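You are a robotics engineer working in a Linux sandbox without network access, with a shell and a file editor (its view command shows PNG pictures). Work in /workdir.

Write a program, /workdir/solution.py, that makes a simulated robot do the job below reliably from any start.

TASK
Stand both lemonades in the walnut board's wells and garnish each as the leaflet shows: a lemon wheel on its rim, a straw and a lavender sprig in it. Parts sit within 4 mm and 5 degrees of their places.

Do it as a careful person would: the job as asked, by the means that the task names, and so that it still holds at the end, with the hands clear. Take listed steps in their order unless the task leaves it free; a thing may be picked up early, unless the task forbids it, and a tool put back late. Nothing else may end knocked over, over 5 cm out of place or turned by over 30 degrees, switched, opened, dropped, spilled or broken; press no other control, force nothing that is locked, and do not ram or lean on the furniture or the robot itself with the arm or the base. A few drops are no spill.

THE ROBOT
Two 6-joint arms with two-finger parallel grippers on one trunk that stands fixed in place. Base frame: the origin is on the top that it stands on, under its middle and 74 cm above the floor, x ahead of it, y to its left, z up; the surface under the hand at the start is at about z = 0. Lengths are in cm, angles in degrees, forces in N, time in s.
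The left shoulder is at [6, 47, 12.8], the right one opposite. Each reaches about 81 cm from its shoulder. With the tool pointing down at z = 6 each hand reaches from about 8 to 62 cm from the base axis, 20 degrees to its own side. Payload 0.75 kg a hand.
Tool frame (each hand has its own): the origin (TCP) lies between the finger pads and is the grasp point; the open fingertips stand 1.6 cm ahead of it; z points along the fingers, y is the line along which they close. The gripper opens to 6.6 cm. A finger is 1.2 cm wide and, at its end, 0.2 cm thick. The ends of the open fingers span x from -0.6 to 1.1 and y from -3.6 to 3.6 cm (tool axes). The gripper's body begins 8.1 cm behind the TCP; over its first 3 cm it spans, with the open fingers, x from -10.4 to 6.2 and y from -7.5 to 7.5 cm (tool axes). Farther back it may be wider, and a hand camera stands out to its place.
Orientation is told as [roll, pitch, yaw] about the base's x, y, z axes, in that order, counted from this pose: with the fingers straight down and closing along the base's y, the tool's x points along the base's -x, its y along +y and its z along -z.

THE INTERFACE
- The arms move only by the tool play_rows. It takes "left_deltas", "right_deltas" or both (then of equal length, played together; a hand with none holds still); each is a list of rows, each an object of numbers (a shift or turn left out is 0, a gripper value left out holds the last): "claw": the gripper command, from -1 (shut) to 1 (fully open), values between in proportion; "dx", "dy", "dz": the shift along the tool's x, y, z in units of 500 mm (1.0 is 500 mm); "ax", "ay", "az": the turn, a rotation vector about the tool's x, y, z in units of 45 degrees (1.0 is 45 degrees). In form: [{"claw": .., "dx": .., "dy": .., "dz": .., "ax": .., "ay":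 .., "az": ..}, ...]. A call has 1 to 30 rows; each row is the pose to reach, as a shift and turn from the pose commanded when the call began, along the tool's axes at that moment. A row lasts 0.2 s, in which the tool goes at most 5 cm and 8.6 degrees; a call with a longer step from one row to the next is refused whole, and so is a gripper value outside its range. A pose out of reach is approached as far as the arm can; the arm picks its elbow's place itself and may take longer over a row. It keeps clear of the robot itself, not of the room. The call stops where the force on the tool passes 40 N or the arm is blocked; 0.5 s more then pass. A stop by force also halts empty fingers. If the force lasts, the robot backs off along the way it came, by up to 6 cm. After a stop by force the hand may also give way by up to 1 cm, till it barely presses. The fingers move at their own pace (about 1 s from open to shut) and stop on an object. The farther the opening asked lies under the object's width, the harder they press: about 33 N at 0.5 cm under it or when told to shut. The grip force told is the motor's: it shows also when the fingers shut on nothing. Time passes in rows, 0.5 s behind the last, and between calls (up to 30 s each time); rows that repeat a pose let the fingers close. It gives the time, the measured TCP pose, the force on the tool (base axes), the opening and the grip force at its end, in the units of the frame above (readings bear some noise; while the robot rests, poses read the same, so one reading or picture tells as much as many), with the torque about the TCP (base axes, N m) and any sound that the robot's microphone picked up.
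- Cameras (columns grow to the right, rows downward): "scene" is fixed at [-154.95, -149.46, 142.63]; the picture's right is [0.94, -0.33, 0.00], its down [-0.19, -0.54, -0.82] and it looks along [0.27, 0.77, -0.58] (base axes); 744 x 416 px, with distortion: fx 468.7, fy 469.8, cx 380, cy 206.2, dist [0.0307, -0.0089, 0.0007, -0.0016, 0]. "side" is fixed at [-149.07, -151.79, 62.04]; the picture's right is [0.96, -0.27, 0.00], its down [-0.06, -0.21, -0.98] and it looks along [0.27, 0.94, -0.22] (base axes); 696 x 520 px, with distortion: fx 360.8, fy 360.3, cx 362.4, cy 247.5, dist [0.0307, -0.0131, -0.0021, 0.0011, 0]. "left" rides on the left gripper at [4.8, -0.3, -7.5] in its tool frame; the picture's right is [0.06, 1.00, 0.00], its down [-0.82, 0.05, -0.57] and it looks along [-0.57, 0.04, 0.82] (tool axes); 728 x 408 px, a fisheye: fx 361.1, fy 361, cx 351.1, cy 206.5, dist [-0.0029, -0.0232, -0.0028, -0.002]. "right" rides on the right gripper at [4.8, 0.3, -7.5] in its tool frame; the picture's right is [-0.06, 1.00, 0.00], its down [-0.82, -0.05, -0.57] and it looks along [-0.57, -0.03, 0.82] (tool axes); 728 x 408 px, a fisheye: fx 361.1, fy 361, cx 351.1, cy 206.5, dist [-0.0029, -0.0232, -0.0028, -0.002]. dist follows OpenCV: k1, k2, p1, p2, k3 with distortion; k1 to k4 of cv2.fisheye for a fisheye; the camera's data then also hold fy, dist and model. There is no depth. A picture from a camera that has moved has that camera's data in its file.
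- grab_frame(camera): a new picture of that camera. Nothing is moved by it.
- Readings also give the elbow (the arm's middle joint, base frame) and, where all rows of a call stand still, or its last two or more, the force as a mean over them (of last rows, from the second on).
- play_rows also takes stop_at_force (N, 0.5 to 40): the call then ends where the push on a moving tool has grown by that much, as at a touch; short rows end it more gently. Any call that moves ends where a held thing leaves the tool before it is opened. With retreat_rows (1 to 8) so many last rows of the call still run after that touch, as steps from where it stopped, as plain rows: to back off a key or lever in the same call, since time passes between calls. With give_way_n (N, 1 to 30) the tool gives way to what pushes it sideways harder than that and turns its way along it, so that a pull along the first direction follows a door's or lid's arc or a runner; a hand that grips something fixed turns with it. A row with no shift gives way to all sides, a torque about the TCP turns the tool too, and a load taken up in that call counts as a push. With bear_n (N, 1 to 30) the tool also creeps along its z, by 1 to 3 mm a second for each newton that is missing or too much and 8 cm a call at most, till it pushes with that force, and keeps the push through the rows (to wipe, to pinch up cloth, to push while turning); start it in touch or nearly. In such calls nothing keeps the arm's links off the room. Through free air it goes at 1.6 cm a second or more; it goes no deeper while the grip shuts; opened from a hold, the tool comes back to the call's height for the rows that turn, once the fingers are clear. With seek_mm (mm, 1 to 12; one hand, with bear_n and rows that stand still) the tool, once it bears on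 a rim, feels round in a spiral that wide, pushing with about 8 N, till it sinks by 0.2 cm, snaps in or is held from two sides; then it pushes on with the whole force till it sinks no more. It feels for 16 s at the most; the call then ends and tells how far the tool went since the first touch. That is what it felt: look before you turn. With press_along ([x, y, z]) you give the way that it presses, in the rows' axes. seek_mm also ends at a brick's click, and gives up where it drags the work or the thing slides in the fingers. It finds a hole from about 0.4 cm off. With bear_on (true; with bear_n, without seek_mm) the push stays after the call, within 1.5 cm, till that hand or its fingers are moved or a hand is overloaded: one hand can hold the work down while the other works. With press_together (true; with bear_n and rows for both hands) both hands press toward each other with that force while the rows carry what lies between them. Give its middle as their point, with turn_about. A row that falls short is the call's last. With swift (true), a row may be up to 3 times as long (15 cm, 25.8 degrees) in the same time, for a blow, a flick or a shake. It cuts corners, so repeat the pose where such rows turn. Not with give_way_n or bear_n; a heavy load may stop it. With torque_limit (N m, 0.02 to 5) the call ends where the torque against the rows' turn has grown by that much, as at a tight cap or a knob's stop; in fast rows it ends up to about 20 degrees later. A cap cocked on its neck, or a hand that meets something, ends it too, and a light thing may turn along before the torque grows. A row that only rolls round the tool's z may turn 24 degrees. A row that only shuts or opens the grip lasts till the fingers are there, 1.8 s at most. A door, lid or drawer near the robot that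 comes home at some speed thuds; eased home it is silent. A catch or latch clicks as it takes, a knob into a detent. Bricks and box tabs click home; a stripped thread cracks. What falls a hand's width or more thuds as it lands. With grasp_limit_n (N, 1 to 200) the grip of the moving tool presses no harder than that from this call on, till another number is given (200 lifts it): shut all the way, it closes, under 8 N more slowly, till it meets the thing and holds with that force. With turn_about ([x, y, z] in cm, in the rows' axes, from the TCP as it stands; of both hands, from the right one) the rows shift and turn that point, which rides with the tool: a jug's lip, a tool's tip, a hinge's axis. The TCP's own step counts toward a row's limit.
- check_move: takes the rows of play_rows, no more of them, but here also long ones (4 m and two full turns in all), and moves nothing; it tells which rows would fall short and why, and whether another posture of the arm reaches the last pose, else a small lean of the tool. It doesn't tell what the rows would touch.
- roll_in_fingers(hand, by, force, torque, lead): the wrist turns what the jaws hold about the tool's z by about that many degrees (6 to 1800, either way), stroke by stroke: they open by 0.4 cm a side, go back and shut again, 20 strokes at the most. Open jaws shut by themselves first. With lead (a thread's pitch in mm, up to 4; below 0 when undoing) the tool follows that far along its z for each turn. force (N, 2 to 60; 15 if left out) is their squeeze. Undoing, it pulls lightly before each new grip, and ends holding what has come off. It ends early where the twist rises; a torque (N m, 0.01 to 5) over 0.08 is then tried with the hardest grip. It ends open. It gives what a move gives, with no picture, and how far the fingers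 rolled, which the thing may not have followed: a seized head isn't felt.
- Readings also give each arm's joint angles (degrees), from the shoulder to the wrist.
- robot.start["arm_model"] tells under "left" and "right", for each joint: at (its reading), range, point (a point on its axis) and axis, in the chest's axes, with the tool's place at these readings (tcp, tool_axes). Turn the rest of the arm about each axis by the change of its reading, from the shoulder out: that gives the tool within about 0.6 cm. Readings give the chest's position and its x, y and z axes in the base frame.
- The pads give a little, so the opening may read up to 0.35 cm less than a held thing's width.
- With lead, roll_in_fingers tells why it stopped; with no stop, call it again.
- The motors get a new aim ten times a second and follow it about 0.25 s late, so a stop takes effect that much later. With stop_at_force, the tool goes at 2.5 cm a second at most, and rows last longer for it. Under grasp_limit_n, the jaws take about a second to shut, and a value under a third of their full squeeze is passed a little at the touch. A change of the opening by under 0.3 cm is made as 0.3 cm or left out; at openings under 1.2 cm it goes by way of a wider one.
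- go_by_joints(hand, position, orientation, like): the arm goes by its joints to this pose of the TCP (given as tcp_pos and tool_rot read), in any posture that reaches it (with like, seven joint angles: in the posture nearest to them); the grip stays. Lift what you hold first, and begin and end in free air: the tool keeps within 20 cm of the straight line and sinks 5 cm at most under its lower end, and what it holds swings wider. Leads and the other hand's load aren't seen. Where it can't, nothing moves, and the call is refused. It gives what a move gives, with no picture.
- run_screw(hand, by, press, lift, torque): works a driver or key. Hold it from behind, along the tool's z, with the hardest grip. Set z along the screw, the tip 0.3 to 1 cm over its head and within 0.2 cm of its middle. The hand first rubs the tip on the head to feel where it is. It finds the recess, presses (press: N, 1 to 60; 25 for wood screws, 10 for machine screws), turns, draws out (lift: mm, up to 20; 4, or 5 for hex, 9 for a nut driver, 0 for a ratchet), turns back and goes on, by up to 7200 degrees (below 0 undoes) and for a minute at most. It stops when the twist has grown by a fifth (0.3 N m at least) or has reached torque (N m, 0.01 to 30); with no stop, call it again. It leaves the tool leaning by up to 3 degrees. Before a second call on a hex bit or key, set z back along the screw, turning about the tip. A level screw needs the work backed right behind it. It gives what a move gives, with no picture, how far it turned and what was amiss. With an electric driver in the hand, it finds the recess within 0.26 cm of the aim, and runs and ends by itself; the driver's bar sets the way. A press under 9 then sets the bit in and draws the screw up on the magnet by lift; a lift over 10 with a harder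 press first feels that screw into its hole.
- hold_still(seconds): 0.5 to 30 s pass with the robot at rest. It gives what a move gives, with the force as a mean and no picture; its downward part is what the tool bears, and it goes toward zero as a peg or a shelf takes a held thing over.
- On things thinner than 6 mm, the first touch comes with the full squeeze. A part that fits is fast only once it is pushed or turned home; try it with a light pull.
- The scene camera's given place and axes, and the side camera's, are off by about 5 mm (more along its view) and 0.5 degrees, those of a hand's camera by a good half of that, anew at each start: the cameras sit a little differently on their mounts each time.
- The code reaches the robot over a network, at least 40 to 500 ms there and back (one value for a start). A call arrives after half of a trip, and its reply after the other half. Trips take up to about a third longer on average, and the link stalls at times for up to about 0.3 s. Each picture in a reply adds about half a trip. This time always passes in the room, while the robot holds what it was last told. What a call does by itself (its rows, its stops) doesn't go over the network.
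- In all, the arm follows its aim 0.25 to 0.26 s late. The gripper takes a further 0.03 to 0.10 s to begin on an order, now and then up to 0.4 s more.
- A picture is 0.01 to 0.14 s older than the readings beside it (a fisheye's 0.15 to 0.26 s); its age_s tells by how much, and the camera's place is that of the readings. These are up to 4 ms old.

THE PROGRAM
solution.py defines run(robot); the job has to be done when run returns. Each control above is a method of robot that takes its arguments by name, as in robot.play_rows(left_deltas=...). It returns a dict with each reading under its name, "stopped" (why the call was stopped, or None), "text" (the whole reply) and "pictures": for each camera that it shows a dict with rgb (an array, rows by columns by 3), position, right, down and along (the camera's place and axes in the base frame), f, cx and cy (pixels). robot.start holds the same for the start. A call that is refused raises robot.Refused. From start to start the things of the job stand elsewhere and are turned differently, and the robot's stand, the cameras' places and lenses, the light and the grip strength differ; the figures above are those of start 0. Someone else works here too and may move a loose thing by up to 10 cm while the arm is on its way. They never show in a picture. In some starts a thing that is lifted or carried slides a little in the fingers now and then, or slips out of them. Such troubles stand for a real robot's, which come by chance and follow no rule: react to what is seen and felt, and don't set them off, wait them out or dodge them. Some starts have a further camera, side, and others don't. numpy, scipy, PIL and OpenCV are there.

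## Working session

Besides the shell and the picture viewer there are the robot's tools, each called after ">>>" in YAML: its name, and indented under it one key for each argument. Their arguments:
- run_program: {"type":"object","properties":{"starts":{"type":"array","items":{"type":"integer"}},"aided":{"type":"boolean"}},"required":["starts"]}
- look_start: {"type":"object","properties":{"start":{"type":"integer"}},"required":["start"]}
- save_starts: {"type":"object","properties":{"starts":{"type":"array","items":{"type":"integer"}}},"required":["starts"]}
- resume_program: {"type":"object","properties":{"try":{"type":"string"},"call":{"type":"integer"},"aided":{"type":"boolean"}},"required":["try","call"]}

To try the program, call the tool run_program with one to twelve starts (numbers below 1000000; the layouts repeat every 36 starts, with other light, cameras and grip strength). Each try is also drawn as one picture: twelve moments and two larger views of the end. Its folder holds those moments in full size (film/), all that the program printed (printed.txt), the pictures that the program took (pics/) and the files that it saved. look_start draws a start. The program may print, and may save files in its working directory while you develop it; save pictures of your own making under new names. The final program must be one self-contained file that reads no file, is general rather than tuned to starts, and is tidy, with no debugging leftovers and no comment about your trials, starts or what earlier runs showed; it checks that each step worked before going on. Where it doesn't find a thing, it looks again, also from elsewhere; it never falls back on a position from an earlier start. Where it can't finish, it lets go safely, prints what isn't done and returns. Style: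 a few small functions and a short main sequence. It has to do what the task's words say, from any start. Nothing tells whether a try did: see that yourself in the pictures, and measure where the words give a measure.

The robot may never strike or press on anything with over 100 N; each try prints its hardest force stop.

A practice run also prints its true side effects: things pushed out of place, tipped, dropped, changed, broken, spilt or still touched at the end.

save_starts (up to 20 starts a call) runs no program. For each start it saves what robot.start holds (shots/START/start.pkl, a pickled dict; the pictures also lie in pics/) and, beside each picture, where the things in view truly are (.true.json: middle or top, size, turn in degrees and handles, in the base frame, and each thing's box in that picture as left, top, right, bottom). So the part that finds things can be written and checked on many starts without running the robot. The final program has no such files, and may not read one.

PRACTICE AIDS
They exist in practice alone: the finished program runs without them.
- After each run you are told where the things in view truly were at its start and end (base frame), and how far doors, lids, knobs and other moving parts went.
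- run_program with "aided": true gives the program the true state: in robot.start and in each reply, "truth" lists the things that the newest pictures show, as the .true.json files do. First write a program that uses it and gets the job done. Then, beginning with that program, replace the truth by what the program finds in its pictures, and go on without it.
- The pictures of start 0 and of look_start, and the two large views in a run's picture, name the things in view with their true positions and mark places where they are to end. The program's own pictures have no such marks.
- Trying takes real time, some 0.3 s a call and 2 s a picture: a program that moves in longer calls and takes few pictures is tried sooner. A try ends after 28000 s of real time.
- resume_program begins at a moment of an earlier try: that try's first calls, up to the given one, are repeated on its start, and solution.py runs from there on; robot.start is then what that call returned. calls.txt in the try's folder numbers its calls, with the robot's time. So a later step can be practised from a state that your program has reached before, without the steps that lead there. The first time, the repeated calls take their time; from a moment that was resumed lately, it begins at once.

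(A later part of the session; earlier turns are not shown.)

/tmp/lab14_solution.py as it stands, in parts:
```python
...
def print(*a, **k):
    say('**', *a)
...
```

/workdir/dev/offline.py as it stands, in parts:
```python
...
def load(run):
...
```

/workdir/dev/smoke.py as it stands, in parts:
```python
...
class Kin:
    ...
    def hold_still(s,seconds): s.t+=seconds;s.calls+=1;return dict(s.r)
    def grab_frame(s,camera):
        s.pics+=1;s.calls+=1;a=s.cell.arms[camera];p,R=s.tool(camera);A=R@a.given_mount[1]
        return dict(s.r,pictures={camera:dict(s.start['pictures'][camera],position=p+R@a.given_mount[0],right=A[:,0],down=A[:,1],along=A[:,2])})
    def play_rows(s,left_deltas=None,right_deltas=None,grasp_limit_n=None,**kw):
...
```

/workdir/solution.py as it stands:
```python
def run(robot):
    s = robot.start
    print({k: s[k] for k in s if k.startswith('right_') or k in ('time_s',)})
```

```bash
cd /workdir && for r in runs/08[6-9]* runs/09[0-24-9]* runs/10[013-9]* runs/11[0-3]*; do echo "== $r $(wc -l < $r/solution.py) $(head -c 400 $r/printed.txt | tr '\n' '|')"; done 2>/dev/null | cut -c1-420
```

```text
== runs/087_start48 21 0.70/2.5 0.70/3.5 0.70/2.8 0.43/6.7 0.43/6.4 0.43/6.8 0.43/6.5 0.43/6.9 0.43/7.1|
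== runs/088_start48 15 0.70/2.4 z6.2  | 0.70/3.4 z7.4  | 0.43/6.7 z7.5  | 
== runs/089_start48 10 2: 0.70/2.4 |    0.70/3.4|2.5: 0.70/2.8 |    0.70/2.3|3: 0.70/2.8 |    0.70/2.6|2: 0.70/2.7 |    0.70/3.1|3.5: 0.70/3.3 |    0.70/2.4|2: 0.70/2.9 |    0.70/2.5|4: 0.70/3.1 |    0.70/3.0|2: 0.70/2.9 |    0.70/2.6|4.5: 0.70/2.7 |    0.70/3.2|2: 0.70/2.3 |    0.70/3.0|5: 0.43/6.6 |    0.43/6.8|2: 0.46/3.4 |    0.46/3.7|
== runs/090_start48 11 3.5: 0.70/2.4      0.70/2.9|2: 0.70/3.1      0.70/2.8|4.5: 0.70/3.3      0.70/2.9|
== runs/091_start65 1734 0 right top slant 41 dist 28 0.7 1.7 1.9 [-0.1  -0.    0.06] | 1.0 1.5 1.6 [-0.12 -0.02  0.08] | 0.1 -4.1 -4.5 [ 0.36 -0.22 -0.6 ] ||1 left top slant 25 dist 24 0.3 10.6 11.4 [0.08 0.3  0.02] | 1.7 11.1 11.7 [ 0.11  0.28 -0.  ] | 1.0 2.5 2.6 [-0.01  0.43 -0.35] ||0 left top slant 15 dist 24 -0.2 -0.6 -0.8 [-0.3   0.2   0.05] | -0.0 -0.1 -0.2 [-0.23  0.15  0.1 ] | 0.3 2.5 2.8 [-0.14  0.13 -0.1
== runs/094_start55 5 2.96 0.1 [19.48, -2.6, 23.64] [-1.9, -36.1, 27.2]|[{'name': 'cut lavender sprig', 'centre': [17.4, -3.4, 13.2], 'size': [1.2, 1.2, 23.0], 'yaw': -17.0, 'tilt': 12, 'foot_top_z': [1.8, 24.7]}, {'name': 'cut lavender sprig', 'centre': [13.6, 6.1, 13.5], 'size': [1.2, 1.2, 23.0], 'yaw': -15.0, 'tilt': 1, 'foot_top_z': [2.0, 25.0]}]|
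== runs/095_start55 16 0.75>0.87/14.2 [([17.4, -3.4, 13.3], -17.0, 12)] 
== runs/096_start55 16 1.75>1.75/0.0 1.35>1.37/0.0 [([17.4, -3.4, 13.2], -17.0, 12)] 1.0>1.03/5.0 [([17.4, -3.4, 13.3], -17.0, 13)] 
== runs/097_start55 16 1.35>1.37/0.0 0.9>0.84/32.2! [([17.4, -3.4, 13.3], -17.0, 13)] 
== runs/098_start55 17 0.95>1.06/4.8 1.75>1.75/0.1 0.95>1.03/4.2 1.75>1.75/0.0 0.95>1.03/4.8 1.75>1.71/0.1 0.95>0.80/29.7! 1.75>1.82/0.1 0.95>0.76/27.5 1.75>1.79/0.0 0.95>0.99/1.3 1.75>1.79/0.1 0.95>0.91/2.4! 1.75>1.71/0.0 0.95>0.95/2.4! 1.75>1.75/0.1 0.95>0.95/2.5! 1.75>1.75/0.1 0.95>0.95/1.6! 1.75>1.75/0.0 0.95>0.95/1.4! 1.75>1.75/0.1 0.95>0.99/1.1! 1.75>1.79/0.0 [([17.3, -3.6, 13.0], 52.0, 17)] 
== runs/099_start55 16 spin [1.6, -36.3, 34.3] None 0.75>0.87/13.4 [([17.3, -3.5, 13.3], -12.0, 12)] 
== runs/100_start55 16 spin [-5.9, -36.7, 20.1] None 0.75>0.84/15.4 [([17.5, -3.7, 13.3], -17.0, 12)] 
== runs/104_start72 14 [([27.4, 19.4, 11.2], -90.0, 24), ([19.0, -5.7, 13.5], -106.0, 3)]|0.75>0.86/13.9 None [-0.5, -0.8, 0.2] [26.96, 15.47, 20.76] [15.6, -36.1, -44.2]|time_s: 1533.8|left_tcp_pos: [26.96, 15.47, 20.76]|left_tool_rot: [15.6, -36.1, -44.2]|left_ft_force: [-0.5, -0.8, 0.2]|left_mean force: [-0.09, -0.16, -0.1]|left_wrist_torque: [0.03, -0.04, 0.05]|left_finger_gap: 0.86|left_gripper_force: 13.9|left_
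== runs/105_start72 16 0.75>0.86/14.5 None [0.0, -0.2, 0.2] [26.98, 15.46, 20.79] [15.8, -36.3, -44.1]|3.0>2.96/0.1 None [-0.5, 0.7, -1.0] [26.92, 15.45, 20.75] [15.5, -36.1, -44.1]|0.75>0.86/11.3 None [-0.6, 1.7, -0.3] [26.98, 15.48, 20.8] [15.7, -36.1, -44.1]|3.0>2.96/0.1 None [-0.7, 0.7, -1.8] [26.99, 15.51, 20.82] [15.8, -36.1, -44.0]|0.75>0.86/12.7 None [-0.3, 1.0, -0.5] [27.0, 15.51, 20.86] [15.7, -36.1, -43.9]
== runs/106_start72 17 0.75 12: 0.86/11.5 0.85/19.0 0.85/13.7 0.83/14.1 0.83/13.5 0.83/12.6 0.82/14.4 0.81/14.6 0.81/15.4 0.81/14.8 [([27.4, 19.4, 11.1], -100.0, 24)]|0.5 12: 0.81/15.3 0.81/15.2 0.81/15.5 0.81/14.5 0.82/13.5 0.81/14.3 0.81/14.4 0.80/14.7 0.80/14.6 0.80/15.6 [([27.4, 19.4, 11.1], -108.0, 24)]|0 12: 0.79/15.2 0.79/15.1 0.79/14.6 0.79/14.8 0.79/14.9 0.80/13.3 0.79/14.8 0.78/15.2 0.79/13.6 0.78/14.0 [([2
== runs/107_start72 20 0.75 200: 0.86/14.5 0.86/14.1 0.86/15.0 0.85/14.0 0.85/14.6 0.85/14.3 0.85/14.5 0.85/14.4 |0.75 200: 0.85/12.5 0.85/12.5 0.85/12.1 0.85/12.7 0.85/12.5 0.85/12.3 0.85/12.8 0.85/12.0 |0.75 200: 0.85/14.1 0.85/14.2 0.85/14.5 0.84/14.0 0.84/13.4 0.84/14.3 0.85/13.8 0.84/13.7 |0.75 200: 0.85/13.0 0.85/12.6 0.85/12.7 0.85/12.0 0.84/12.4 0.84/12.1 0.84/12.2 0.85/12.5 |0.75 200: 0.87/5.8 0.87/5.7 0.87/
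== runs/108_start72 5 time_s: 1533.5|left_tcp_pos: [27.0, 15.48, 20.78]|left_tool_rot: [15.8, -36.3, -44.1]|left_ft_force: [0.3, -0.5, 0.0]|left_mean force: [0.06, -0.1, -0.28]|left_wrist_torque: [0.0, 0.05, 0.03]|left_finger_gap: 0.86|left_gripper_force: 15.0|left_joint angles: [71.7, -11.6, 0.0, 115.3, -37.2, 56.6, 48.4]|left_elbow: [5.91, 47.23, 43.38]|right_tcp_pos: [17.83, -36.88, 33.4]|right_tool_rot: [6.2, -13
== runs/109_start72 5 time_s: 1537.9; left_tcp_pos: [27.67, 11.35, 29.6]; left_tool_rot: [15.7, -36.5, -45.2]; left_ft_force: [0.4, -2.3, 1.4]; left_wrist_torque: [0.08, -0.03, 0.04]; left_finger_gap: 0.86; left_gripper_force: 14.9; left_joint angles: [72.6, -5.8, 0.0, 92.4, -32.3, 70.4,  None|[([27.5, 15.0, 19.8], -94.0, 22, [1.2, 1.2, 23.0]), ([19.0, -5.7, 13.5], -106.0, 3, [1.2, 1.2, 23.0])]|
== runs/110_start72 5 time_s: 1544.9; left_tcp_pos: [19.13, -0.34, 27.95]; left_tool_rot: [-5.2, -49.8, -1.5]; left_ft_force: [0.4, 4.2, -1.9]; left_wrist_torque: [-0.07, 0.03, -0.08]; left_finger_gap: 0.86; left_gripper_force: 14.9; left_joint angles: [92.5, 18.6, 0.0, 68.7, -49.6, 87.3, None|[([19.3, -1.2, 17.8], -64.0, 6, [1.2, 1.2, 23.0]), ([19.0, -5.7, 13.5], -106.0, 3, [1.2, 1.2, 23.0])]|
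== runs/111_start72 5 time_s: 1546.8; left_tcp_pos: [18.8, -0.37, 24.43]; left_tool_rot: [-5.0, -49.6, -1.7]; left_ft_force: [0.4, 4.1, -1.5]; left_wrist_torque: [-0.07, 0.04, -0.07]; left_finger_gap: 0.86; left_gripper_force: 14.9; left_joint angles: [92.9, 18.8, 0.0, 75.0, -49.9, 83.5,  None|[([19.0, -1.3, 14.3], -65.0, 6, [1.2, 1.2, 23.0]), ([19.0, -5.7, 13.5], -106.0, 3, [1.2, 1.2, 23.0])]|
== runs/112_start72 13 spin [27.05, 15.21, 20.7] [12.2, -35.0, -49.2] None|0.86/8.8|
== runs/113_start72 13 spin [27.33, 15.37, 20.69] [7.5, -34.1, -56.2] None|0.87/11.7|
```

```bash
cd /workdir && grep -h "GRIP Wheel" runs/047_*/out.txt | awk '{print $6,$7,$8,$9,$10}' | sort | column -c 200; for r in runs/087* runs/088* runs/089* runs/090*; do echo == $r; cat $r/solution.py; cat $r/printed.txt; done; grep -H "grip 0 right" runs/*/out.txt | grep " N " | awk '{g=$(NF-2); n=$NF; split($1,a,"/"); if (g<0.72) printf "%s(%s,%s) ", substr(a[2],1,11), g, n}' | cut -c1-3500
```

```text
== runs/087_start48
import numpy as np
def run(robot):
    R = np.random.default_rng(SEED)
    def raw(gaps, force=None, **move):
        rows = [dict(claw=float(np.clip(2 * g / 6.6 - 1, -1, 1)), **move) for g in gaps]
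        r = robot.play_rows(**{HAND + "_deltas": rows}, **({"grasp_limit_n": force} if force else {}))
        return '%.2f/%.1f%s' % (r[HAND + "_finger_gap"], r[HAND + "_gripper_force"], '!' if r['stopped'] else '')
    def wait(s=0.5):
        r = robot.hold_still(seconds=s)
        return '%.2f/%.1f' % (r[HAND + "_finger_gap"], r[HAND + "_gripper_force"])
    at, out = np.zeros(3), []
    for rep in range(REPS):
        out.append(scheme(raw, wait))
        raw([3] * 4)
        to = R.uniform(-1, 1, 3) * [0.3, 0.3, 0.2]
        raw([3] * 3, **dict(zip(("dx", "dy", "dz"), ((to - at) / 50).tolist())))
        at = to
    print(*out, sep=" | ")
HAND, REPS, SEED = 'right', 1, 2
def scheme(raw, wait):
    return " ".join([raw([0]*8, 2), raw([0]*8, 4), wait(2), raw([0]*8, 5), wait(2), raw([0]*8, 6), wait(2), raw([0]*8, 8), wait(2)])
0.70/2.5 0.70/3.5 0.70/2.8 0.43/6.7 0.43/6.4 0.43/6.8 0.43/6.5 0.43/6.9 0.43/7.1
== runs/088_start48
import numpy as np
from scipy.spatial.transform import Rotation
def run(robot):
    R = Rotation.from_euler("xyz", robot.start["right_tool_rot"], degrees=True).as_matrix() @ np.diag([-1, 1, -1])
    def go(rows, **k):
        r = robot.play_rows(right_deltas=rows, **k)
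        print('%.2f/%.1f z%.1f %s' % (r["right_finger_gap"], r["right_gripper_force"], r["right_tcp_pos"][2], r["stopped"] or ''), end=' | ')
        return r
    def up(h): return [dict(zip(("dx", "dy", "dz"), (R[2] * h * t / 50).tolist())) for t in np.linspace(0, 1, 9)[1:]]
    go([dict(claw=-1)] * 8, grasp_limit_n=2)
    r = go(up(1.5))
    if r["right_finger_gap"] > 0.2:
        robot.grab_frame(camera="right")
        go([dict(claw=-1)] * 8, grasp_limit_n=5)
        robot.grab_frame(camera="right")
0.70/2.4 z6.2  | 0.70/3.4 z7.4  | 0.43/6.7 z7.5  | == runs/089_start48
import numpy as np
def run(robot):
    def go(rows, **k):
        r = robot.play_rows(right_deltas=rows, **k)
        print('%s: %.2f/%.1f %s' % (k.get('grasp_limit_n'), r["right_finger_gap"], r["right_gripper_force"], r["stopped"] or ''))
        return r
    for f in (2, 2.5, 3, 2, 3.5, 2, 4, 2, 4.5, 2, 5, 2):
        go([dict(claw=-1)] * 8, grasp_limit_n=f)
        r = robot.hold_still(seconds=3)
        print('    %.2f/%.1f' % (r["right_finger_gap"], r["right_gripper_force"]))
2: 0.70/2.4 
    0.70/3.4
2.5: 0.70/2.8 
    0.70/2.3
3: 0.70/2.8 
    0.70/2.6
2: 0.70/2.7 
    0.70/3.1
3.5: 0.70/3.3 
    0.70/2.4
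2: 0.70/2.9 
    0.70/2.5
4: 0.70/3.1 
    0.70/3.0
2: 0.70/2.9 
    0.70/2.6
4.5: 0.70/2.7 
    0.70/3.2
2: 0.70/2.3 
    0.70/3.0
5: 0.43/6.6 
    0.43/6.8
2: 0.46/3.4 
    0.46/3.7
== runs/090_start48
import numpy as np
def run(robot):
    def go(rows, **k):
        r = robot.play_rows(right_deltas=rows, **k)
        print('%s: %.2f/%.1f %s' % (k.get('grasp_limit_n'), r["right_finger_gap"], r["right_gripper_force"], r["stopped"] or ''), end=' ')
        f=[robot.hold_still(seconds=0.5) for _ in range(5)]
        print('    %.2f/%.1f' % (f[-1]["right_finger_gap"], np.mean([r["right_gripper_force"] for r in f])))
        return r
    go([dict(claw=-1)] * 8, grasp_limit_n=3.5)
    go([dict(claw=-1)] * 8, grasp_limit_n=2)
    go([dict(claw=-1)] * 8, grasp_limit_n=4.5)
3.5: 0.70/2.4      0.70/2.9
2: 0.70/3.1      0.70/2.8
4.5: 0.70/3.3      0.70/2.9
043_start1(0.61,4.9) 043_start1(0.61,8.1) 043_start1(0.68,19.3) 043_start1(0.68,17.5) 043_start11(0.6,12.2) 043_start11(0.6,12.5) 043_start11(0.68,18.9) 043_start11(0.68,19.4) 043_start15(0.56,6.1) 043_start15(0.51,5.2) 043_start15(0.67,21.6) 043_start15(0.68,21.7) 043_start2(0.62,10.9) 043_start2(0.66,5.1) 043_start2(0.7,16.6) 043_start2(0.66,15.6) 043_start20(0.55,7.7) 043_start20(0.47,7.0) 043_start20(0.66,26.3) 043_start20(0.66,24.0) 043_start26(0.55,6.1) 043_start26(0.42,4.6) 043_start26(0.65,23.7) 043_start26(0.7,11.2) 043_start31(0.42,6.1) 043_start31(0.45,6.4) 043_start31(0.67,25.8) 043_start31(0.67,22.8) 043_start32(0.63,10.0) 043_start32(0.59,10.9) 043_start32(0.66,16.9) 043_start32(0.7,15.9) 043_start32(0.66,19.0) 043_start34(0.53,5.9) 043_start34(0.53,6.6) 043_start34(0.66,25.8) 043_start34(0.66,18.3) 043_start34(0.66,18.7) 043_start34(0.68,16.4) 043_start35(0.43,7.1) 043_start35(0.63,6.8) 043_start35(0.66,27.8) 043_start35(0.69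,20.4) 043_start5(0.51,5.9) 043_start5(0.51,5.4) 043_start5(0.62,22.9) 043_start5(0.66,25.9) 043_start8(0.55,5.5) 043_start8(0.63,6.7) 043_start8(0.67,21.2) 043_start8(0.67,21.6) 045_start1(0.54,4.6) 045_start1(0.48,5.6) 045_start1(0.68,18.5) 045_start1(0.68,18.6) 045_start15(0.48,5.8) 045_start15(0.62,6.0) 045_start15(0.67,22.6) 045_start15(0.67,21.6) 045_start19(0.54,5.5) 045_start19(0.65,6.9) 045_start19(0.68,23.3) 045_start19(0.66,24.3) 045_start20(0.51,5.5) 045_start20(0.47,7.2) 045_start20(0.66,25.3) 045_start20(0.66,23.7) 045_start26(0.45,6.9) 045_start26(0.47,6.7) 045_start26(0.65,23.4) 045_start26(0.65,26.4) 045_start30(0.25,32.4) 045_start30(0.43,6.8) 045_start30(0.65,21.9) 045_start30(0.68,17.8) 045_start31(0.25,32.9) 045_start31(0.42,3.7) 045_start31(0.67,21.9) 045_start31(0.67,18.2) 045_start32(0.63,8.5) 045_start32(0.63,7.6) 045_start32(0.66,17.9) 045_start32(0.66,16.8) 045_start34(0.49,7.4) 045_start34(0.48,5.6) 045_start34(0.68,15.2) 045_start34(0.66,22.0) 045_start5(0.51,5.5) 045_start5(0.51,6.8) 045_start5(0.62,26.8) 045_start5(0.66,22.3) 045_start7(0.46,4.2) 045_start7(0.46,6.5) 045_start7(0.67,21.8) 045_start7(0.67,23.6) 045_start8(0.44,5.4) 045_start8(0.44,4.8) 045_start8(0.67,20.6) 045_start8(0.67,19.6) 129_start88(0.66,18.0) 130_start88(0.66,18.7) 134_start80(0.39,3.6) 134_start80(0.39,4.0) bash: column: command not found
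```

```bash
cd /workdir && for r in runs/047_*; do echo $r; grep -h "GRIP Wheel" $r/out.txt | awk '{print $6,$7,$8,$9,$10}' | sort | tr '\n' '|'; echo; done; python3 - <<'E'
import json,glob
for f in sorted(glob.glob('/workdir/shots/*/pics/000_scene.true.json'))[:60]:
    s={tuple(t['size']) for t in json.load(open(f))['things'] if 'wheel' in t['name']}
    print(f.split('/')[3],s,end=' ')
E
grep -H "grip 0 right" runs/04[358]*_start3[01]/out.txt runs/04[358]*_start6[67]/out.txt 2>/dev/null| cut -c1-200
cat > solution.py <<'E'
import numpy as np
def run(robot):
    def raw(gaps, force=None, **move):
        rows = [dict(claw=float(np.clip(2 * g / 6.6 - 1, -1, 1)), **move) for g in gaps]
        r = robot.play_rows(right_deltas=rows, **({"grasp_limit_n": force} if force else {}))
        return '%.2f/%.1f%s' % (r["right_finger_gap"], r["right_gripper_force"], '!' if r['stopped'] else '')
    s = robot.start
    print(s['right_tcp_pos'], s['right_tool_rot'], s['right_finger_gap'])
    for cmd in (0.75, 0.7, 0.65, 0.6, 0.55):
        print(cmd, raw([cmd] * 8, 200), raw([3] * 4))
    print([t for t in robot.grab_frame(camera='right')['truth'] if 'wheel' in t['name']])
E
```

```text
runs/047_start20
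2.9 0 3 0.43/3.1 0.43/3.5|2.9 0 3 0.43/3.2 0.43/3.3|2.9 0 3 0.43/3.3 0.43/3.2|2.9 0 3 0.43/3.4 0.43/3.1|3 0 1.5 0.43/4.0 0.43/3.5|3 0 1.5 0.43/4.1 0.43/3.8|3 0 1.5 0.43/4.1 0.43/4.3|3 0 1.5 0.59/3.3 0.59/4.3|3 0 3 0.43/5.1 0.43/5.5|3 0 3 0.43/5.4 0.43/5.1|3 0 3 0.43/5.7 0.43/5.1|3 0 3 0.47/2.8 0.47/3.6|3 0 4 0.43/4.4 0.43/4.7|3 0 4 0.43/5.4 0.43/5.3|3 0 4 0.43/5.4 0.43/5.6|3 0 4 0.43/5.5 0.43/4.9|3 0 5 0.39/6.4 0.39/6.8|3 0 5 0.39/6.7 0.39/7.1|3 0 5 0.39/7.0 0.39/7.3|3 0 5 0.39/7.0 0.39/7.4|3.1 0 3 0.39/12.4 0.39/12.3|3.1 0 3 0.39/12.4 0.39/12.6|3.1 0 3 0.39/12.6 0.39/12.4|3.1 0 3 0.39/12.8 0.39/12.4|
runs/047_start30
2.9 0 3 0.32/5.3 0.32/5.4|2.9 0 3 0.32/5.4 0.32/4.9|2.9 0 3 0.32/5.4 0.32/5.8|2.9 0 3 0.32/5.7 0.32/5.6|3 0 1.5 0.32/3.5 0.32/3.7|3 0 1.5 0.32/3.5 0.32/4.4|3 0 1.5 0.32/3.6 0.32/4.3|3 0 1.5 0.68/2.3 0.68/2.4|3 0 3 0.32/4.6 0.32/5.1|3 0 3 0.32/4.7 0.32/4.5|3 0 3 0.32/4.9 0.32/5.2|3 0 3 0.68/3.0 0.68/2.6|3 0 4 0.32/4.2 0.32/5.2|3 0 4 0.32/4.9 0.32/4.0|3 0 4 0.32/5.1 0.32/4.9|3 0 4 0.40/2.9 0.40/3.3|3 0 5 0.29/7.3 0.29/7.4|3 0 5 0.29/7.6 0.29/7.3|3 0 5 0.29/7.8 0.29/8.1|3 0 5 0.32/7.5 0.32/7.1|3.1 0 3 0.32/5.2 0.32/5.3|3.1 0 3 0.32/5.3 0.32/5.6|3.1 0 3 0.32/5.5 0.32/5.7|3.1 0 3 0.32/5.6 0.32/5.4|
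0 {(5.0, 0.7, 4.9)} 1 {(5.0, 0.7, 4.9)} 10 {(5.0, 0.7, 4.9)} 11 {(5.0, 0.7, 4.9)} 12 {(5.0, 0.7, 4.9)} 124 {(5.0, 0.7, 4.9)} 125 {(5.0, 0.7, 4.9)} 129 {(5.0, 0.7, 4.9)} 13 {(5.0, 0.7, 4.9)} 14 {(5.0, 0.7, 4.9)} 15 {(5.0, 0.7, 4.9)} 16 {(5.0, 0.7, 4.9)} 17 {(5.0, 0.7, 4.9)} 18 {(5.0, 0.7, 4.9)} 19 {(5.0, 0.7, 4.9)} 2 {(5.0, 0.7, 4.9)} 20 {(5.0, 0.7, 4.9)} 21 {(5.0, 0.7, 4.9)} 22 {(5.0, 0.7, 4.9)} 23 {(5.0, 0.7, 4.9)} 24 {(5.0, 0.7, 4.9)} 25 {(5.0, 0.7, 4.9)} 26 {(5.0, 0.7, 4.9)} 27 {(5.0, 0.7, 4.9)} 28 {(5.0, 0.7, 4.9)} 29 {(5.0, 0.7, 4.9)} 3 {(5.0, 0.7, 4.9)} 30 {(5.0, 0.7, 4.9)} 31 {(5.0, 0.7, 4.9)} 32 {(5.0, 0.7, 4.9)} 33 {(5.0, 0.7, 4.9)} 34 {(5.0, 0.7, 4.9)} 35 {(5.0, 0.7, 4.9)} 37 {(5.0, 0.7, 4.9)} 38 {(5.0, 0.7, 4.9)} 4 {(5.0, 0.7, 4.9)} 41 {(5.0, 0.7, 4.9)} 43 {(5.0, 0.7, 4.9)} 44 {(5.0, 0.7, 4.9)} 47 {(5.0, 0.7, 4.9)} 5 {(5.0, 0.7, 4.9)} 51 {(5.0, 0.7, 4.9)} 55 {(5.0, 0.7, 4.9)} 56 {(5.0, 0.7, 4.9)} 57 {(5.0, 0.7, 4.9)} 58 {(5.0, 0.7, 4.9)} 59 {(5.0, 0.7, 4.9)} 6 {(5.0, 0.7, 4.9)} 60 {(5.0, 0.7, 4.9)} 61 {(5.0, 0.7, 4.9)} 62 {(5.0, 0.7, 4.9)} 63 {(5.0, 0.7, 4.9)} 64 {(5.0, 0.7, 4.9)} 65 {(5.0, 0.7, 4.9)} 66 {(5.0, 0.7, 4.9)} 67 {(5.0, 0.7, 4.9)} 68 {(5.0, 0.7, 4.9)} 69 {(5.0, 0.7, 4.9)} 7 {(5.0, 0.7, 4.9)} 70 {(5.0, 0.7, 4.9)} runs/043_start31/out.txt: 357   580 p71    grip 0 right [  1.99 -25.75   6.08  10.53  34.98  -1.96] F [-0.4, 1.0, -0.2] gap 0.42 N 6.1
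runs/043_start31/out.txt: 458   748 p92    grip 0 right [  3.81 -31.11   6.   192.59  41.53   0.58] F [-0.4, -0.4, 1.0] gap 0.45 N 6.4
runs/043_start31/out.txt: 559   895 p113   grip 0 right [ 33.52 -37.5   20.13  19.26  40.19  -0.3 ] F [0.8, 0.1, 0.5] gap 0.67 N 25.8
runs/043_start31/out.txt: 657  1063 p135   grip 0 right [ 36.43 -32.65  20.09  24.73  39.85  -0.29] F [2.0, 0.3, 0.6] gap 0.67 N 22.8
runs/043_start31/out.txt: 875  1458 p182   grip 0 right [ 20.1  -19.91  23.7   63.07  51.25  10.37] F [-0.3, 0.4, 0.8] gap 0.95 N 3.9
runs/043_start31/out.txt:1013  1690 p214   grip 0 right [ 20.03 -19.77  24.04  54.93  50.42   9.74] F [-1.4, -0.7, 0.3] gap 0.92 N 3.4
runs/043_start31/out.txt:1148  1916 p246   grip 0 right [ 20.49 -19.8   23.74  59.36  51.53  10.99] F [0.2, 1.0, 0.2] gap 0.84 N 25.2
runs/043_start31/out.txt:1289  2178 p278   grip 0 right [ 24.26 -13.04  24.43  32.    34.43   1.54] F [-0.1, -0.4, -0.2] gap 0.92 N 4.6
runs/045_start30/out.txt: 338   496 p71    grip 0 right [  2.27 -21.47   5.96 185.31  34.89  -0.96] F [-0.2, -0.9, -0.9] gap 0.25 N 32.4
runs/045_start30/out.txt: 433   640 p92    grip 0 right [  2.61 -27.1    5.9  185.35  20.87   0.07] F [-0.2, 1.0, -0.1] gap 0.43 N 6.8
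runs/045_start30/out.txt: 529   777 p113   grip 0 right [ 25.48 -27.63  19.98  48.92  39.75  -0.35] F [1.1, -0.1, 0.1] gap 0.65 N 21.9
runs/045_start30/out.txt: 623   933 p135   grip 0 right [ 26.48 -22.07  19.99  55.13  39.98  -0.39] F [-0.1, 0.4, -0.1] gap 0.68 N 17.8
runs/045_start30/out.txt:1030  1609 p226   grip 0 right [24.47  2.04 23.94 21.91 44.69 11.77] F [-0.8, 0.4, 0.2] gap 0.94 N 3.3
runs/045_start31/out.txt: 341   576 p71    grip 0 right [  2.44 -25.67   5.98 191.94  35.11  -1.09] F [0.2, 0.4, -0.6] gap 0.25 N 32.9
runs/045_start31/out.txt: 450   746 p92    grip 0 right [  3.7  -31.1    6.01 192.87  35.25   1.45] F [-0.8, -0.7, -0.3] gap 0.42 N 3.7
runs/045_start31/out.txt: 550   892 p113   grip 0 right [ 33.53 -37.53  20.07  18.78  39.84  -0.68] F [0.0, 0.7, 0.4] gap 0.67 N 21.9
runs/045_start31/out.txt: 762  1278 p160   grip 0 right [ 36.43 -32.69  20.09  25.43  39.83  -0.51] F [0.6, -0.6, 0.9] gap 0.67 N 18.2
```

>>> resume_program:
  try: "136_start102"
  call: 455
  aided: true

```text
start 102: the program ran to its end; ended at 876 s after 11 calls; force stops 0; side effects: none; picture: runs/138_start102/film.png
truly, at the start (base frame, cm): walnut serving board middle [21.5, -1.9, 0.9], turned -77.0 degrees; slim lemonade glass middle [3.1, 10.6, 7.5], turned -122.0 degrees; slit lemon wheel middle [1.9, -21.8, 3.2], turned 7.0 degrees; copper straw middle [26.4, -21.6, 10.6], turned -99.0 degrees; cut lavender sprig middle [22.2, 22.3, 11.2], turned -88.0 degrees; slim lemonade glass middle [2.6, 20.7, 7.5], turned -112.0 degrees; slit lemon wheel middle [2.5, -27.4, 3.2], turned 7.0 degrees; copper straw middle [25.5, -27.2, 10.6], turned -99.0 degrees; cut lavender sprig middle [34.7, 30.7, 11.2], turned -71.0 degrees; leaflet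 middle [45.5, -9.8, 13.3], turned -83.0 degrees; bamboo straw holder middle [26.0, -24.4, 2.5], turned -99.0 degrees; white bud vase middle [21.5, 24.8, 3.5], turned -87.0 degrees; white bud vase middle [32.9, 32.5, 3.5], turned -69.0 degrees; steel garnish dish middle [5.5, -24.2, 1.8], turned -83.0 degrees
truly, at the end (base frame, cm): walnut serving board middle [21.5, -1.8, 0.9], turned -77.0 degrees; slim lemonade glass middle [20.2, 3.9, 8.3], turned -104.0 degrees; slit lemon wheel middle [19.7, 6.6, 15.4], turned -76.0 degrees; copper straw middle [26.4, -21.6, 10.6], turned -99.0 degrees; cut lavender sprig middle [21.9, 22.2, 11.2], turned -87.0 degrees; slim lemonade glass middle [22.9, -7.6, 8.3], turned -83.0 degrees; slit lemon wheel middle [2.5, -27.3, 3.2], turned 7.0 degrees; copper straw middle [25.5, -27.2, 10.6], turned -99.0 degrees; cut lavender sprig middle [34.7, 30.7, 11.2], turned -71.0 degrees; steel garnish dish middle [5.5, -24.2, 1.8], turned -83.0 degrees; bamboo straw holder middle [26.0, -24.4, 2.5], turned -99.0 degrees; white bud vase middle [21.5, 24.8, 3.5], turned -87.0 degrees; white bud vase middle [32.9, 32.5, 3.5], turned -69.0 degrees
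[2.78, -27.28, 5.25] [0.7, -16.7, -168.2] 3.18
0.75 0.76/0.0 2.95/0.0
0.7 0.73/0.0 3.02/0.0
0.65 0.70/1.3 3.00/0.1
0.6 0.62/0.1! 3.02/0.0
0.55 0.63/0.0 3.02/0.0
[{'name': 'slit lemon wheel', 'centre': [19.7, 6.6, 15.4], 'size': [5.0, 0.7, 4.9], 'yaw': -76.0, 'tilt': 2, 'foot_top_z': [12.9, 18.0]}, {'name': 'slit lemon wheel', 'centre': [2.5, -27.3, 3.2], 'size': [5.0, 0.7, 4.9], 'yaw': 7.0, 'tilt': 0, 'foot_top_z': [0.8, 5.7]}]
```

```bash
cd /workdir && cat > dev/wl.py <<'E'
import numpy as np
def run(robot):
    R = np.random.default_rng(3)
    def raw(gaps, force=None, **move):
        rows = [dict(claw=float(np.clip(2 * g / 6.6 - 1, -1, 1)), **move) for g in gaps]
        r = robot.play_rows(right_deltas=rows, **({"grasp_limit_n": force} if force else {}))
        return '%.2f/%.1f%s' % (r["right_finger_gap"], r["right_gripper_force"], '!' if r['stopped'] else '')
    def wait(s=0.5):
        r = robot.hold_still(seconds=s)
        return '%.2f/%.1f' % (r["right_finger_gap"], r["right_gripper_force"])
    def go(x=0, y=0, z=0):
        raw([3] * 3, dx=x / 50, dy=y / 50, dz=z / 50)
    script(raw, wait, go)
E
(cat dev/wl.py; cat <<'E'
def script(raw, wait, go):
    for cmd in (0.5, 0.45, 0.4, 0.35):
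        print(cmd, *[raw([cmd] * 8, 200) + ' ' + raw([3] * 4)[:0] for _ in range(3)])
E
) > solution.py
```

```text
(no output)
```

>>> resume_program:
  try: "136_start102"
  call: 455

```text
start 102: the program ran to its end; ended at 905 s after 24 calls; force stops 0; side effects: gn wheel2 broken; picture: runs/139_start102/film.png
truly, at the start (base frame, cm): walnut serving board middle [21.5, -1.9, 0.9], turned -77.0 degrees; slim lemonade glass middle [3.1, 10.6, 7.5], turned -122.0 degrees; slit lemon wheel middle [1.9, -21.8, 3.2], turned 7.0 degrees; copper straw middle [26.4, -21.6, 10.6], turned -99.0 degrees; cut lavender sprig middle [22.2, 22.3, 11.2], turned -88.0 degrees; slim lemonade glass middle [2.6, 20.7, 7.5], turned -112.0 degrees; slit lemon wheel middle [2.5, -27.4, 3.2], turned 7.0 degrees; copper straw middle [25.5, -27.2, 10.6], turned -99.0 degrees; cut lavender sprig middle [34.7, 30.7, 11.2], turned -71.0 degrees; leaflet middle [45.5, -9.8, 13.3], turned -83.0 degrees; bamboo straw holder middle [26.0, -24.4, 2.5], turned -99.0 degrees; white bud vase middle [21.5, 24.8, 3.5], turned -87.0 degrees; white bud vase middle [32.9, 32.5, 3.5], turned -69.0 degrees; steel garnish dish middle [5.5, -24.2, 1.8], turned -83.0 degrees
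truly, at the end (base frame, cm): walnut serving board middle [21.5, -1.8, 0.9], turned -77.0 degrees; slim lemonade glass middle [20.2, 3.9, 8.3], turned -104.0 degrees; slit lemon wheel middle [19.7, 6.6, 15.4], turned -76.0 degrees; copper straw middle [26.4, -21.6, 10.6], turned -99.0 degrees; cut lavender sprig middle [21.9, 22.2, 11.2], turned -87.0 degrees; slim lemonade glass middle [22.9, -7.6, 8.3], turned -83.0 degrees; slit lemon wheel middle [2.6, -27.3, 3.2], turned 7.0 degrees; copper straw middle [25.5, -27.2, 10.6], turned -99.0 degrees; cut lavender sprig middle [34.7, 30.7, 11.2], turned -71.0 degrees; steel garnish dish middle [5.5, -24.2, 1.8], turned -83.0 degrees; bamboo straw holder middle [26.0, -24.4, 2.5], turned -99.0 degrees; white bud vase middle [21.5, 24.8, 3.5], turned -87.0 degrees; white bud vase middle [32.9, 32.5, 3.5], turned -69.0 degrees
0.5 0.52/0.1!  0.50/1.8  0.59/0.0 
0.45 0.48/2.8  0.55/0.0  0.25/28.4 
0.4 0.50/0.0  0.41/0.1  0.41/0.1 
0.35 0.39/0.0  0.39/0.0  0.36/0.0
```

```bash
cd /workdir && (cat dev/wl.py; cat <<'E'
def script(raw, wait, go):
    for cmd, lim in ((0.45, 2), (0.45, 5), (0.55, 2)):
        print(cmd, lim, *[raw([cmd] * 8, lim) + ' ' + raw([3] * 4)[:0] for _ in range(4)])
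E
) > solution.py
```

```text
(no output)
```

>>> resume_program:
  try: "136_start102"
  call: 455

```text
start 102: the program ran to its end; ended at 917 s after 24 calls; force stops 0; side effects: gn wheel2 broken; picture: runs/140_start102/film.png
truly, at the start (base frame, cm): walnut serving board middle [21.5, -1.9, 0.9], turned -77.0 degrees; slim lemonade glass middle [3.1, 10.6, 7.5], turned -122.0 degrees; slit lemon wheel middle [1.9, -21.8, 3.2], turned 7.0 degrees; copper straw middle [26.4, -21.6, 10.6], turned -99.0 degrees; cut lavender sprig middle [22.2, 22.3, 11.2], turned -88.0 degrees; slim lemonade glass middle [2.6, 20.7, 7.5], turned -112.0 degrees; slit lemon wheel middle [2.5, -27.4, 3.2], turned 7.0 degrees; copper straw middle [25.5, -27.2, 10.6], turned -99.0 degrees; cut lavender sprig middle [34.7, 30.7, 11.2], turned -71.0 degrees; leaflet middle [45.5, -9.8, 13.3], turned -83.0 degrees; bamboo straw holder middle [26.0, -24.4, 2.5], turned -99.0 degrees; white bud vase middle [21.5, 24.8, 3.5], turned -87.0 degrees; white bud vase middle [32.9, 32.5, 3.5], turned -69.0 degrees; steel garnish dish middle [5.5, -24.2, 1.8], turned -83.0 degrees
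truly, at the end (base frame, cm): walnut serving board middle [21.5, -1.8, 0.9], turned -77.0 degrees; slim lemonade glass middle [20.2, 3.9, 8.3], turned -104.0 degrees; slit lemon wheel middle [19.7, 6.6, 15.4], turned -76.0 degrees; copper straw middle [26.4, -21.6, 10.6], turned -99.0 degrees; cut lavender sprig middle [21.9, 22.2, 11.2], turned -87.0 degrees; slim lemonade glass middle [22.9, -7.6, 8.3], turned -83.0 degrees; slit lemon wheel middle [2.6, -27.3, 3.2], turned 7.0 degrees; copper straw middle [25.5, -27.2, 10.6], turned -99.0 degrees; cut lavender sprig middle [34.7, 30.7, 11.2], turned -71.0 degrees; steel garnish dish middle [5.5, -24.2, 1.8], turned -83.0 degrees; bamboo straw holder middle [26.0, -24.4, 2.5], turned -99.0 degrees; white bud vase middle [21.5, 24.8, 3.5], turned -87.0 degrees; white bud vase middle [32.9, 32.5, 3.5], turned -69.0 degrees
0.45 2 0.32/28.3!  0.43/0.0  0.48/0.0  0.55/0.0 
0.45 5 0.48/0.0  0.56/0.1  0.55/0.2  0.38/1.1 
0.55 2 0.57/0.1  0.56/0.0  0.53/0.1  0.64/0.1
```

```bash
cd /workdir && (cat dev/wl.py; cat <<'E'
def script(raw, wait, go):
    go(z=0.45)
    for cmd, lim in ((0.55, 200), (0.45, 200), (0, 2), (0, 5)):
        print(cmd, lim, *[raw([cmd] * 8, lim) + ' ' + raw([3] * 4)[:0] for _ in range(3)])
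E
) > solution.py
```

```text
(no output)
```

>>> resume_program:
  try: "136_start102"
  call: 455

```text
start 102: the program ran to its end; ended at 913 s after 25 calls; force stops 0; side effects: gn wheel2 broken; picture: runs/141_start102/film.png
truly, at the start (base frame, cm): walnut serving board middle [21.5, -1.9, 0.9], turned -77.0 degrees; slim lemonade glass middle [3.1, 10.6, 7.5], turned -122.0 degrees; slit lemon wheel middle [1.9, -21.8, 3.2], turned 7.0 degrees; copper straw middle [26.4, -21.6, 10.6], turned -99.0 degrees; cut lavender sprig middle [22.2, 22.3, 11.2], turned -88.0 degrees; slim lemonade glass middle [2.6, 20.7, 7.5], turned -112.0 degrees; slit lemon wheel middle [2.5, -27.4, 3.2], turned 7.0 degrees; copper straw middle [25.5, -27.2, 10.6], turned -99.0 degrees; cut lavender sprig middle [34.7, 30.7, 11.2], turned -71.0 degrees; leaflet middle [45.5, -9.8, 13.3], turned -83.0 degrees; bamboo straw holder middle [26.0, -24.4, 2.5], turned -99.0 degrees; white bud vase middle [21.5, 24.8, 3.5], turned -87.0 degrees; white bud vase middle [32.9, 32.5, 3.5], turned -69.0 degrees; steel garnish dish middle [5.5, -24.2, 1.8], turned -83.0 degrees
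truly, at the end (base frame, cm): walnut serving board middle [21.5, -1.8, 0.9], turned -77.0 degrees; slim lemonade glass middle [20.2, 3.9, 8.3], turned -104.0 degrees; slit lemon wheel middle [19.7, 6.6, 15.4], turned -76.0 degrees; copper straw middle [26.4, -21.6, 10.6], turned -99.0 degrees; cut lavender sprig middle [21.9, 22.2, 11.2], turned -87.0 degrees; slim lemonade glass middle [22.9, -7.6, 8.3], turned -83.0 degrees; slit lemon wheel middle [2.5, -27.0, 3.2], turned 7.0 degrees; copper straw middle [25.5, -27.2, 10.6], turned -99.0 degrees; cut lavender sprig middle [34.7, 30.7, 11.2], turned -71.0 degrees; steel garnish dish middle [5.5, -24.2, 1.8], turned -83.0 degrees; bamboo straw holder middle [26.0, -24.4, 2.5], turned -99.0 degrees; white bud vase middle [21.5, 24.8, 3.5], turned -87.0 degrees; white bud vase middle [32.9, 32.5, 3.5], turned -69.0 degrees
0.55 200 0.60/0.0!  0.60/0.0  0.60/0.1 
0.45 200 0.49/3.3  0.48/3.5  0.48/3.7 
0 2 0.39/4.1  0.39/4.0  0.39/4.1 
0 5 0.36/7.1  0.35/6.9  0.34/7.4
```

```bash
cd /workdir && cat > dev/wl.py <<'E'
import numpy as np
from scipy.spatial.transform import Rotation
def run(robot):
    R0 = Rotation.from_euler("xyz", robot.start["right_tool_rot"], degrees=True).as_matrix() @ np.diag([-1, 1, -1])
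    p0, S = np.array(robot.start["right_tcp_pos"]), {'at': np.zeros(3)}
    def raw(gaps, force=None, **move):
        rows = [dict(claw=float(np.clip(2 * g / 6.6 - 1, -1, 1)), **move) for g in gaps]
        r = S['r'] = robot.play_rows(right_deltas=rows, **({"grasp_limit_n": force} if force else {}))
        return '%.2f/%.1f%s' % (r["right_finger_gap"], r["right_gripper_force"], '!' if r['stopped'] else '')
    def wait(s=0.5):
        r = robot.hold_still(seconds=s)
        return '%.2f/%.1f' % (r["right_finger_gap"], r["right_gripper_force"])
    def go(x=0, y=0, z=0):
        d = np.array([x, y, z]) - S['at']; S['at'] = np.array([x, y, z])
        rows = [dict(claw=-0.09)] * 3 + [dict(claw=-0.09, dx=d[0] / 50, dy=d[1] / 50, dz=(d[2] - 1) / 50)] * 2 + [dict(claw=-0.09, dx=d[0] / 50, dy=d[1] / 50, dz=d[2] / 50)] * 2
        r = robot.play_rows(right_deltas=rows)
        return '(%.2f %.2f %.2f)' % tuple((np.array(r["right_tcp_pos"]) - p0) @ R0)
    script(raw, wait, go)
E
(cat dev/wl.py; cat <<'E'
def script(raw, wait, go):
    for z in (-0.5, 0, 0.45):
        print(*[go(x, 0, z) + ' ' + raw([0.55] * 6, 200) for x in (-1.3, -0.9, -0.45, 0, 0.45, 0.9, 1.3)], sep=' | ')
E
) > solution.py
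```

```text
(no output)
```

>>> resume_program:
  try: "136_start102"
  call: 455

```text
start 102: the program ran to its end; ended at 951 s after 42 calls; force stops 0; side effects: none; picture: runs/142_start102/film.png
truly, at the start (base frame, cm): walnut serving board middle [21.5, -1.9, 0.9], turned -77.0 degrees; slim lemonade glass middle [3.1, 10.6, 7.5], turned -122.0 degrees; slit lemon wheel middle [1.9, -21.8, 3.2], turned 7.0 degrees; copper straw middle [26.4, -21.6, 10.6], turned -99.0 degrees; cut lavender sprig middle [22.2, 22.3, 11.2], turned -88.0 degrees; slim lemonade glass middle [2.6, 20.7, 7.5], turned -112.0 degrees; slit lemon wheel middle [2.5, -27.4, 3.2], turned 7.0 degrees; copper straw middle [25.5, -27.2, 10.6], turned -99.0 degrees; cut lavender sprig middle [34.7, 30.7, 11.2], turned -71.0 degrees; leaflet middle [45.5, -9.8, 13.3], turned -83.0 degrees; bamboo straw holder middle [26.0, -24.4, 2.5], turned -99.0 degrees; white bud vase middle [21.5, 24.8, 3.5], turned -87.0 degrees; white bud vase middle [32.9, 32.5, 3.5], turned -69.0 degrees; steel garnish dish middle [5.5, -24.2, 1.8], turned -83.0 degrees
truly, at the end (base frame, cm): walnut serving board middle [21.5, -1.8, 0.9], turned -77.0 degrees; slim lemonade glass middle [20.2, 3.9, 8.3], turned -104.0 degrees; slit lemon wheel middle [19.7, 6.6, 15.4], turned -76.0 degrees; copper straw middle [26.4, -21.6, 10.6], turned -99.0 degrees; cut lavender sprig middle [21.9, 22.2, 11.2], turned -87.0 degrees; slim lemonade glass middle [22.9, -7.6, 8.3], turned -83.0 degrees; slit lemon wheel middle [2.4, -27.1, 3.2], turned 7.0 degrees; copper straw middle [25.5, -27.2, 10.6], turned -99.0 degrees; cut lavender sprig middle [34.7, 30.7, 11.2], turned -71.0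 degrees; steel garnish dish middle [5.5, -24.2, 1.8], turned -83.0 degrees; bamboo straw holder middle [26.0, -24.4, 2.5], turned -99.0 degrees; white bud vase middle [21.5, 24.8, 3.5], turned -87.0 degrees; white bud vase middle [32.9, 32.5, 3.5], turned -69.0 degrees; leaflet middle [45.5, -9.8, 13.3], turned -83.0 degrees
(-1.19 -0.15 -0.73) 0.50/0.0! | (-0.88 -0.23 -0.83) 0.63/0.0 | (-0.39 -0.22 -0.87) 0.50/1.6 | (0.05 -0.18 -0.78) 0.62/0.0 | (0.51 -0.19 -0.79) 0.63/0.0 | (0.97 -0.18 -0.88) 0.50/1.8 | (1.38 -0.08 -0.82) 0.62/0.1
(-1.29 -0.18 -0.22) 0.50/1.9 | (-0.81 -0.37 -0.27) 0.57/0.1 | (-0.31 -0.34 -0.30) 0.55/0.0 | (0.02 -0.29 -0.35) 0.50/0.1 | (0.52 -0.29 -0.31) 0.62/0.1 | (0.97 -0.30 -0.38) 0.63/0.0 | (1.44 -0.33 -0.37) 0.48/1.0
(-1.13 -0.34 0.18) 0.55/0.0 | (-0.75 -0.26 0.23) 0.50/0.0 | (-0.38 -0.25 0.13) 0.60/0.0 | (0.12 -0.21 0.17) 0.60/0.1 | (0.61 -0.18 0.13) 0.62/0.0 | (0.97 -0.16 0.15) 0.62/0.1 | (1.33 -0.12 0.15) 0.63/0.0
```

```bash
cd /workdir; python3 - <<'E'
import cv2,numpy as np
ims=[]
for r,n in (('136_start102','521_right'),('136_start102','418_right'),('136_start103','504_right'),('136_start103','397_right')):
    im=cv2.imread(f'/workdir/runs/{r}/pics/{n}.png')[::-1,::-1]
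    im=(255*(im[170:330,310:430]/255.)**0.55).astype(np.uint8)
    ims.append(cv2.resize(im,None,fx=3,fy=3,interpolation=cv2.INTER_CUBIC))
cv2.imwrite('/tmp/v.png',np.hstack(ims))
E
```

```text
(no output)
```

View /tmp/v.png

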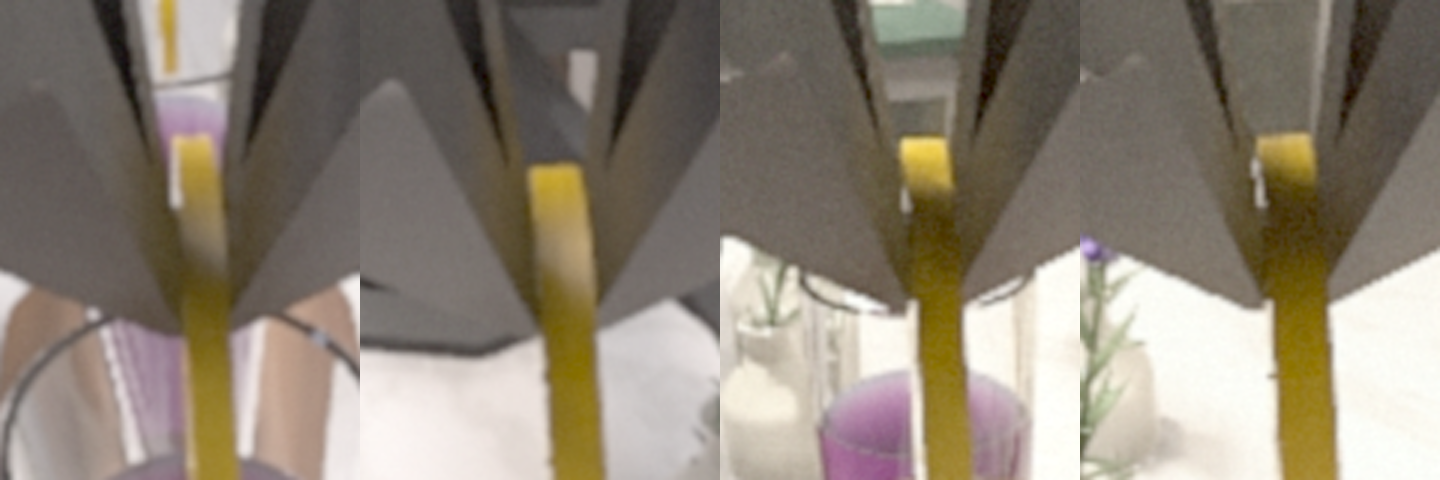

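>>> resume_program:
  try: "136_start102"
  call: 455

```text
start 102: the program ran to its end; ended at 947 s after 36 calls; force stops 0; side effects: none; picture: runs/143_start102/film.png
truly, at the start (base frame, cm): walnut serving board middle [21.5, -1.9, 0.9], turned -77.0 degrees; slim lemonade glass middle [3.1, 10.6, 7.5], turned -122.0 degrees; slit lemon wheel middle [1.9, -21.8, 3.2], turned 7.0 degrees; copper straw middle [26.4, -21.6, 10.6], turned -99.0 degrees; cut lavender sprig middle [22.2, 22.3, 11.2], turned -88.0 degrees; slim lemonade glass middle [2.6, 20.7, 7.5], turned -112.0 degrees; slit lemon wheel middle [2.5, -27.4, 3.2], turned 7.0 degrees; copper straw middle [25.5, -27.2, 10.6], turned -99.0 degrees; cut lavender sprig middle [34.7, 30.7, 11.2], turned -71.0 degrees; leaflet middle [45.5, -9.8, 13.3], turned -83.0 degrees; bamboo straw holder middle [26.0, -24.4, 2.5], turned -99.0 degrees; white bud vase middle [21.5, 24.8, 3.5], turned -87.0 degrees; white bud vase middle [32.9, 32.5, 3.5], turned -69.0 degrees; steel garnish dish middle [5.5, -24.2, 1.8], turned -83.0 degrees
truly, at the end (base frame, cm): walnut serving board middle [21.5, -1.8, 0.9], turned -77.0 degrees; slim lemonade glass middle [20.2, 3.9, 8.3], turned -104.0 degrees; slit lemon wheel middle [19.7, 6.6, 15.4], turned -76.0 degrees; copper straw middle [26.4, -21.6, 10.6], turned -99.0 degrees; cut lavender sprig middle [21.9, 22.2, 11.2], turned -87.0 degrees; slim lemonade glass middle [22.9, -7.6, 8.3], turned -83.0 degrees; slit lemon wheel middle [2.4, -27.3, 3.2], turned 7.0 degrees; copper straw middle [25.5, -27.2, 10.6], turned -99.0 degrees; cut lavender sprig middle [34.7, 30.7, 11.2], turned -71.0 degrees; steel garnish dish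 middle [5.5, -24.2, 1.8], turned -83.0 degrees; bamboo straw holder middle [26.0, -24.4, 2.5], turned -99.0 degrees; white bud vase middle [21.5, 24.8, 3.5], turned -87.0 degrees; white bud vase middle [32.9, 32.5, 3.5], turned -69.0 degrees
0.7 2 0.69/1.2 0.69/2.7 0.80/0.0 0.81/0.0 0.69/2.5 0.80/0.0
0.66 2 0.69/1.4 0.69/2.9 0.69/0.0 0.60/0.1 0.60/0.1 0.57/0.0
0.62 2 0.67/0.0 0.56/0.0 0.59/0.1 0.53/0.5 0.69/0.0 0.53/0.0
```

```bash
cd /workdir && (cat dev/wl.py; cat <<'E'
def script(raw, wait, go):
    for near in (0.75, 0.85, 1.0):
        print(near, *[raw([near] * 6, 200) + '>' + raw([0] * 8, 2) + raw([w] * 4)[:0] for w in (3, 2.8, 2.5, 2.1)])
E
) > solution.py
```

```text
(no output)
```

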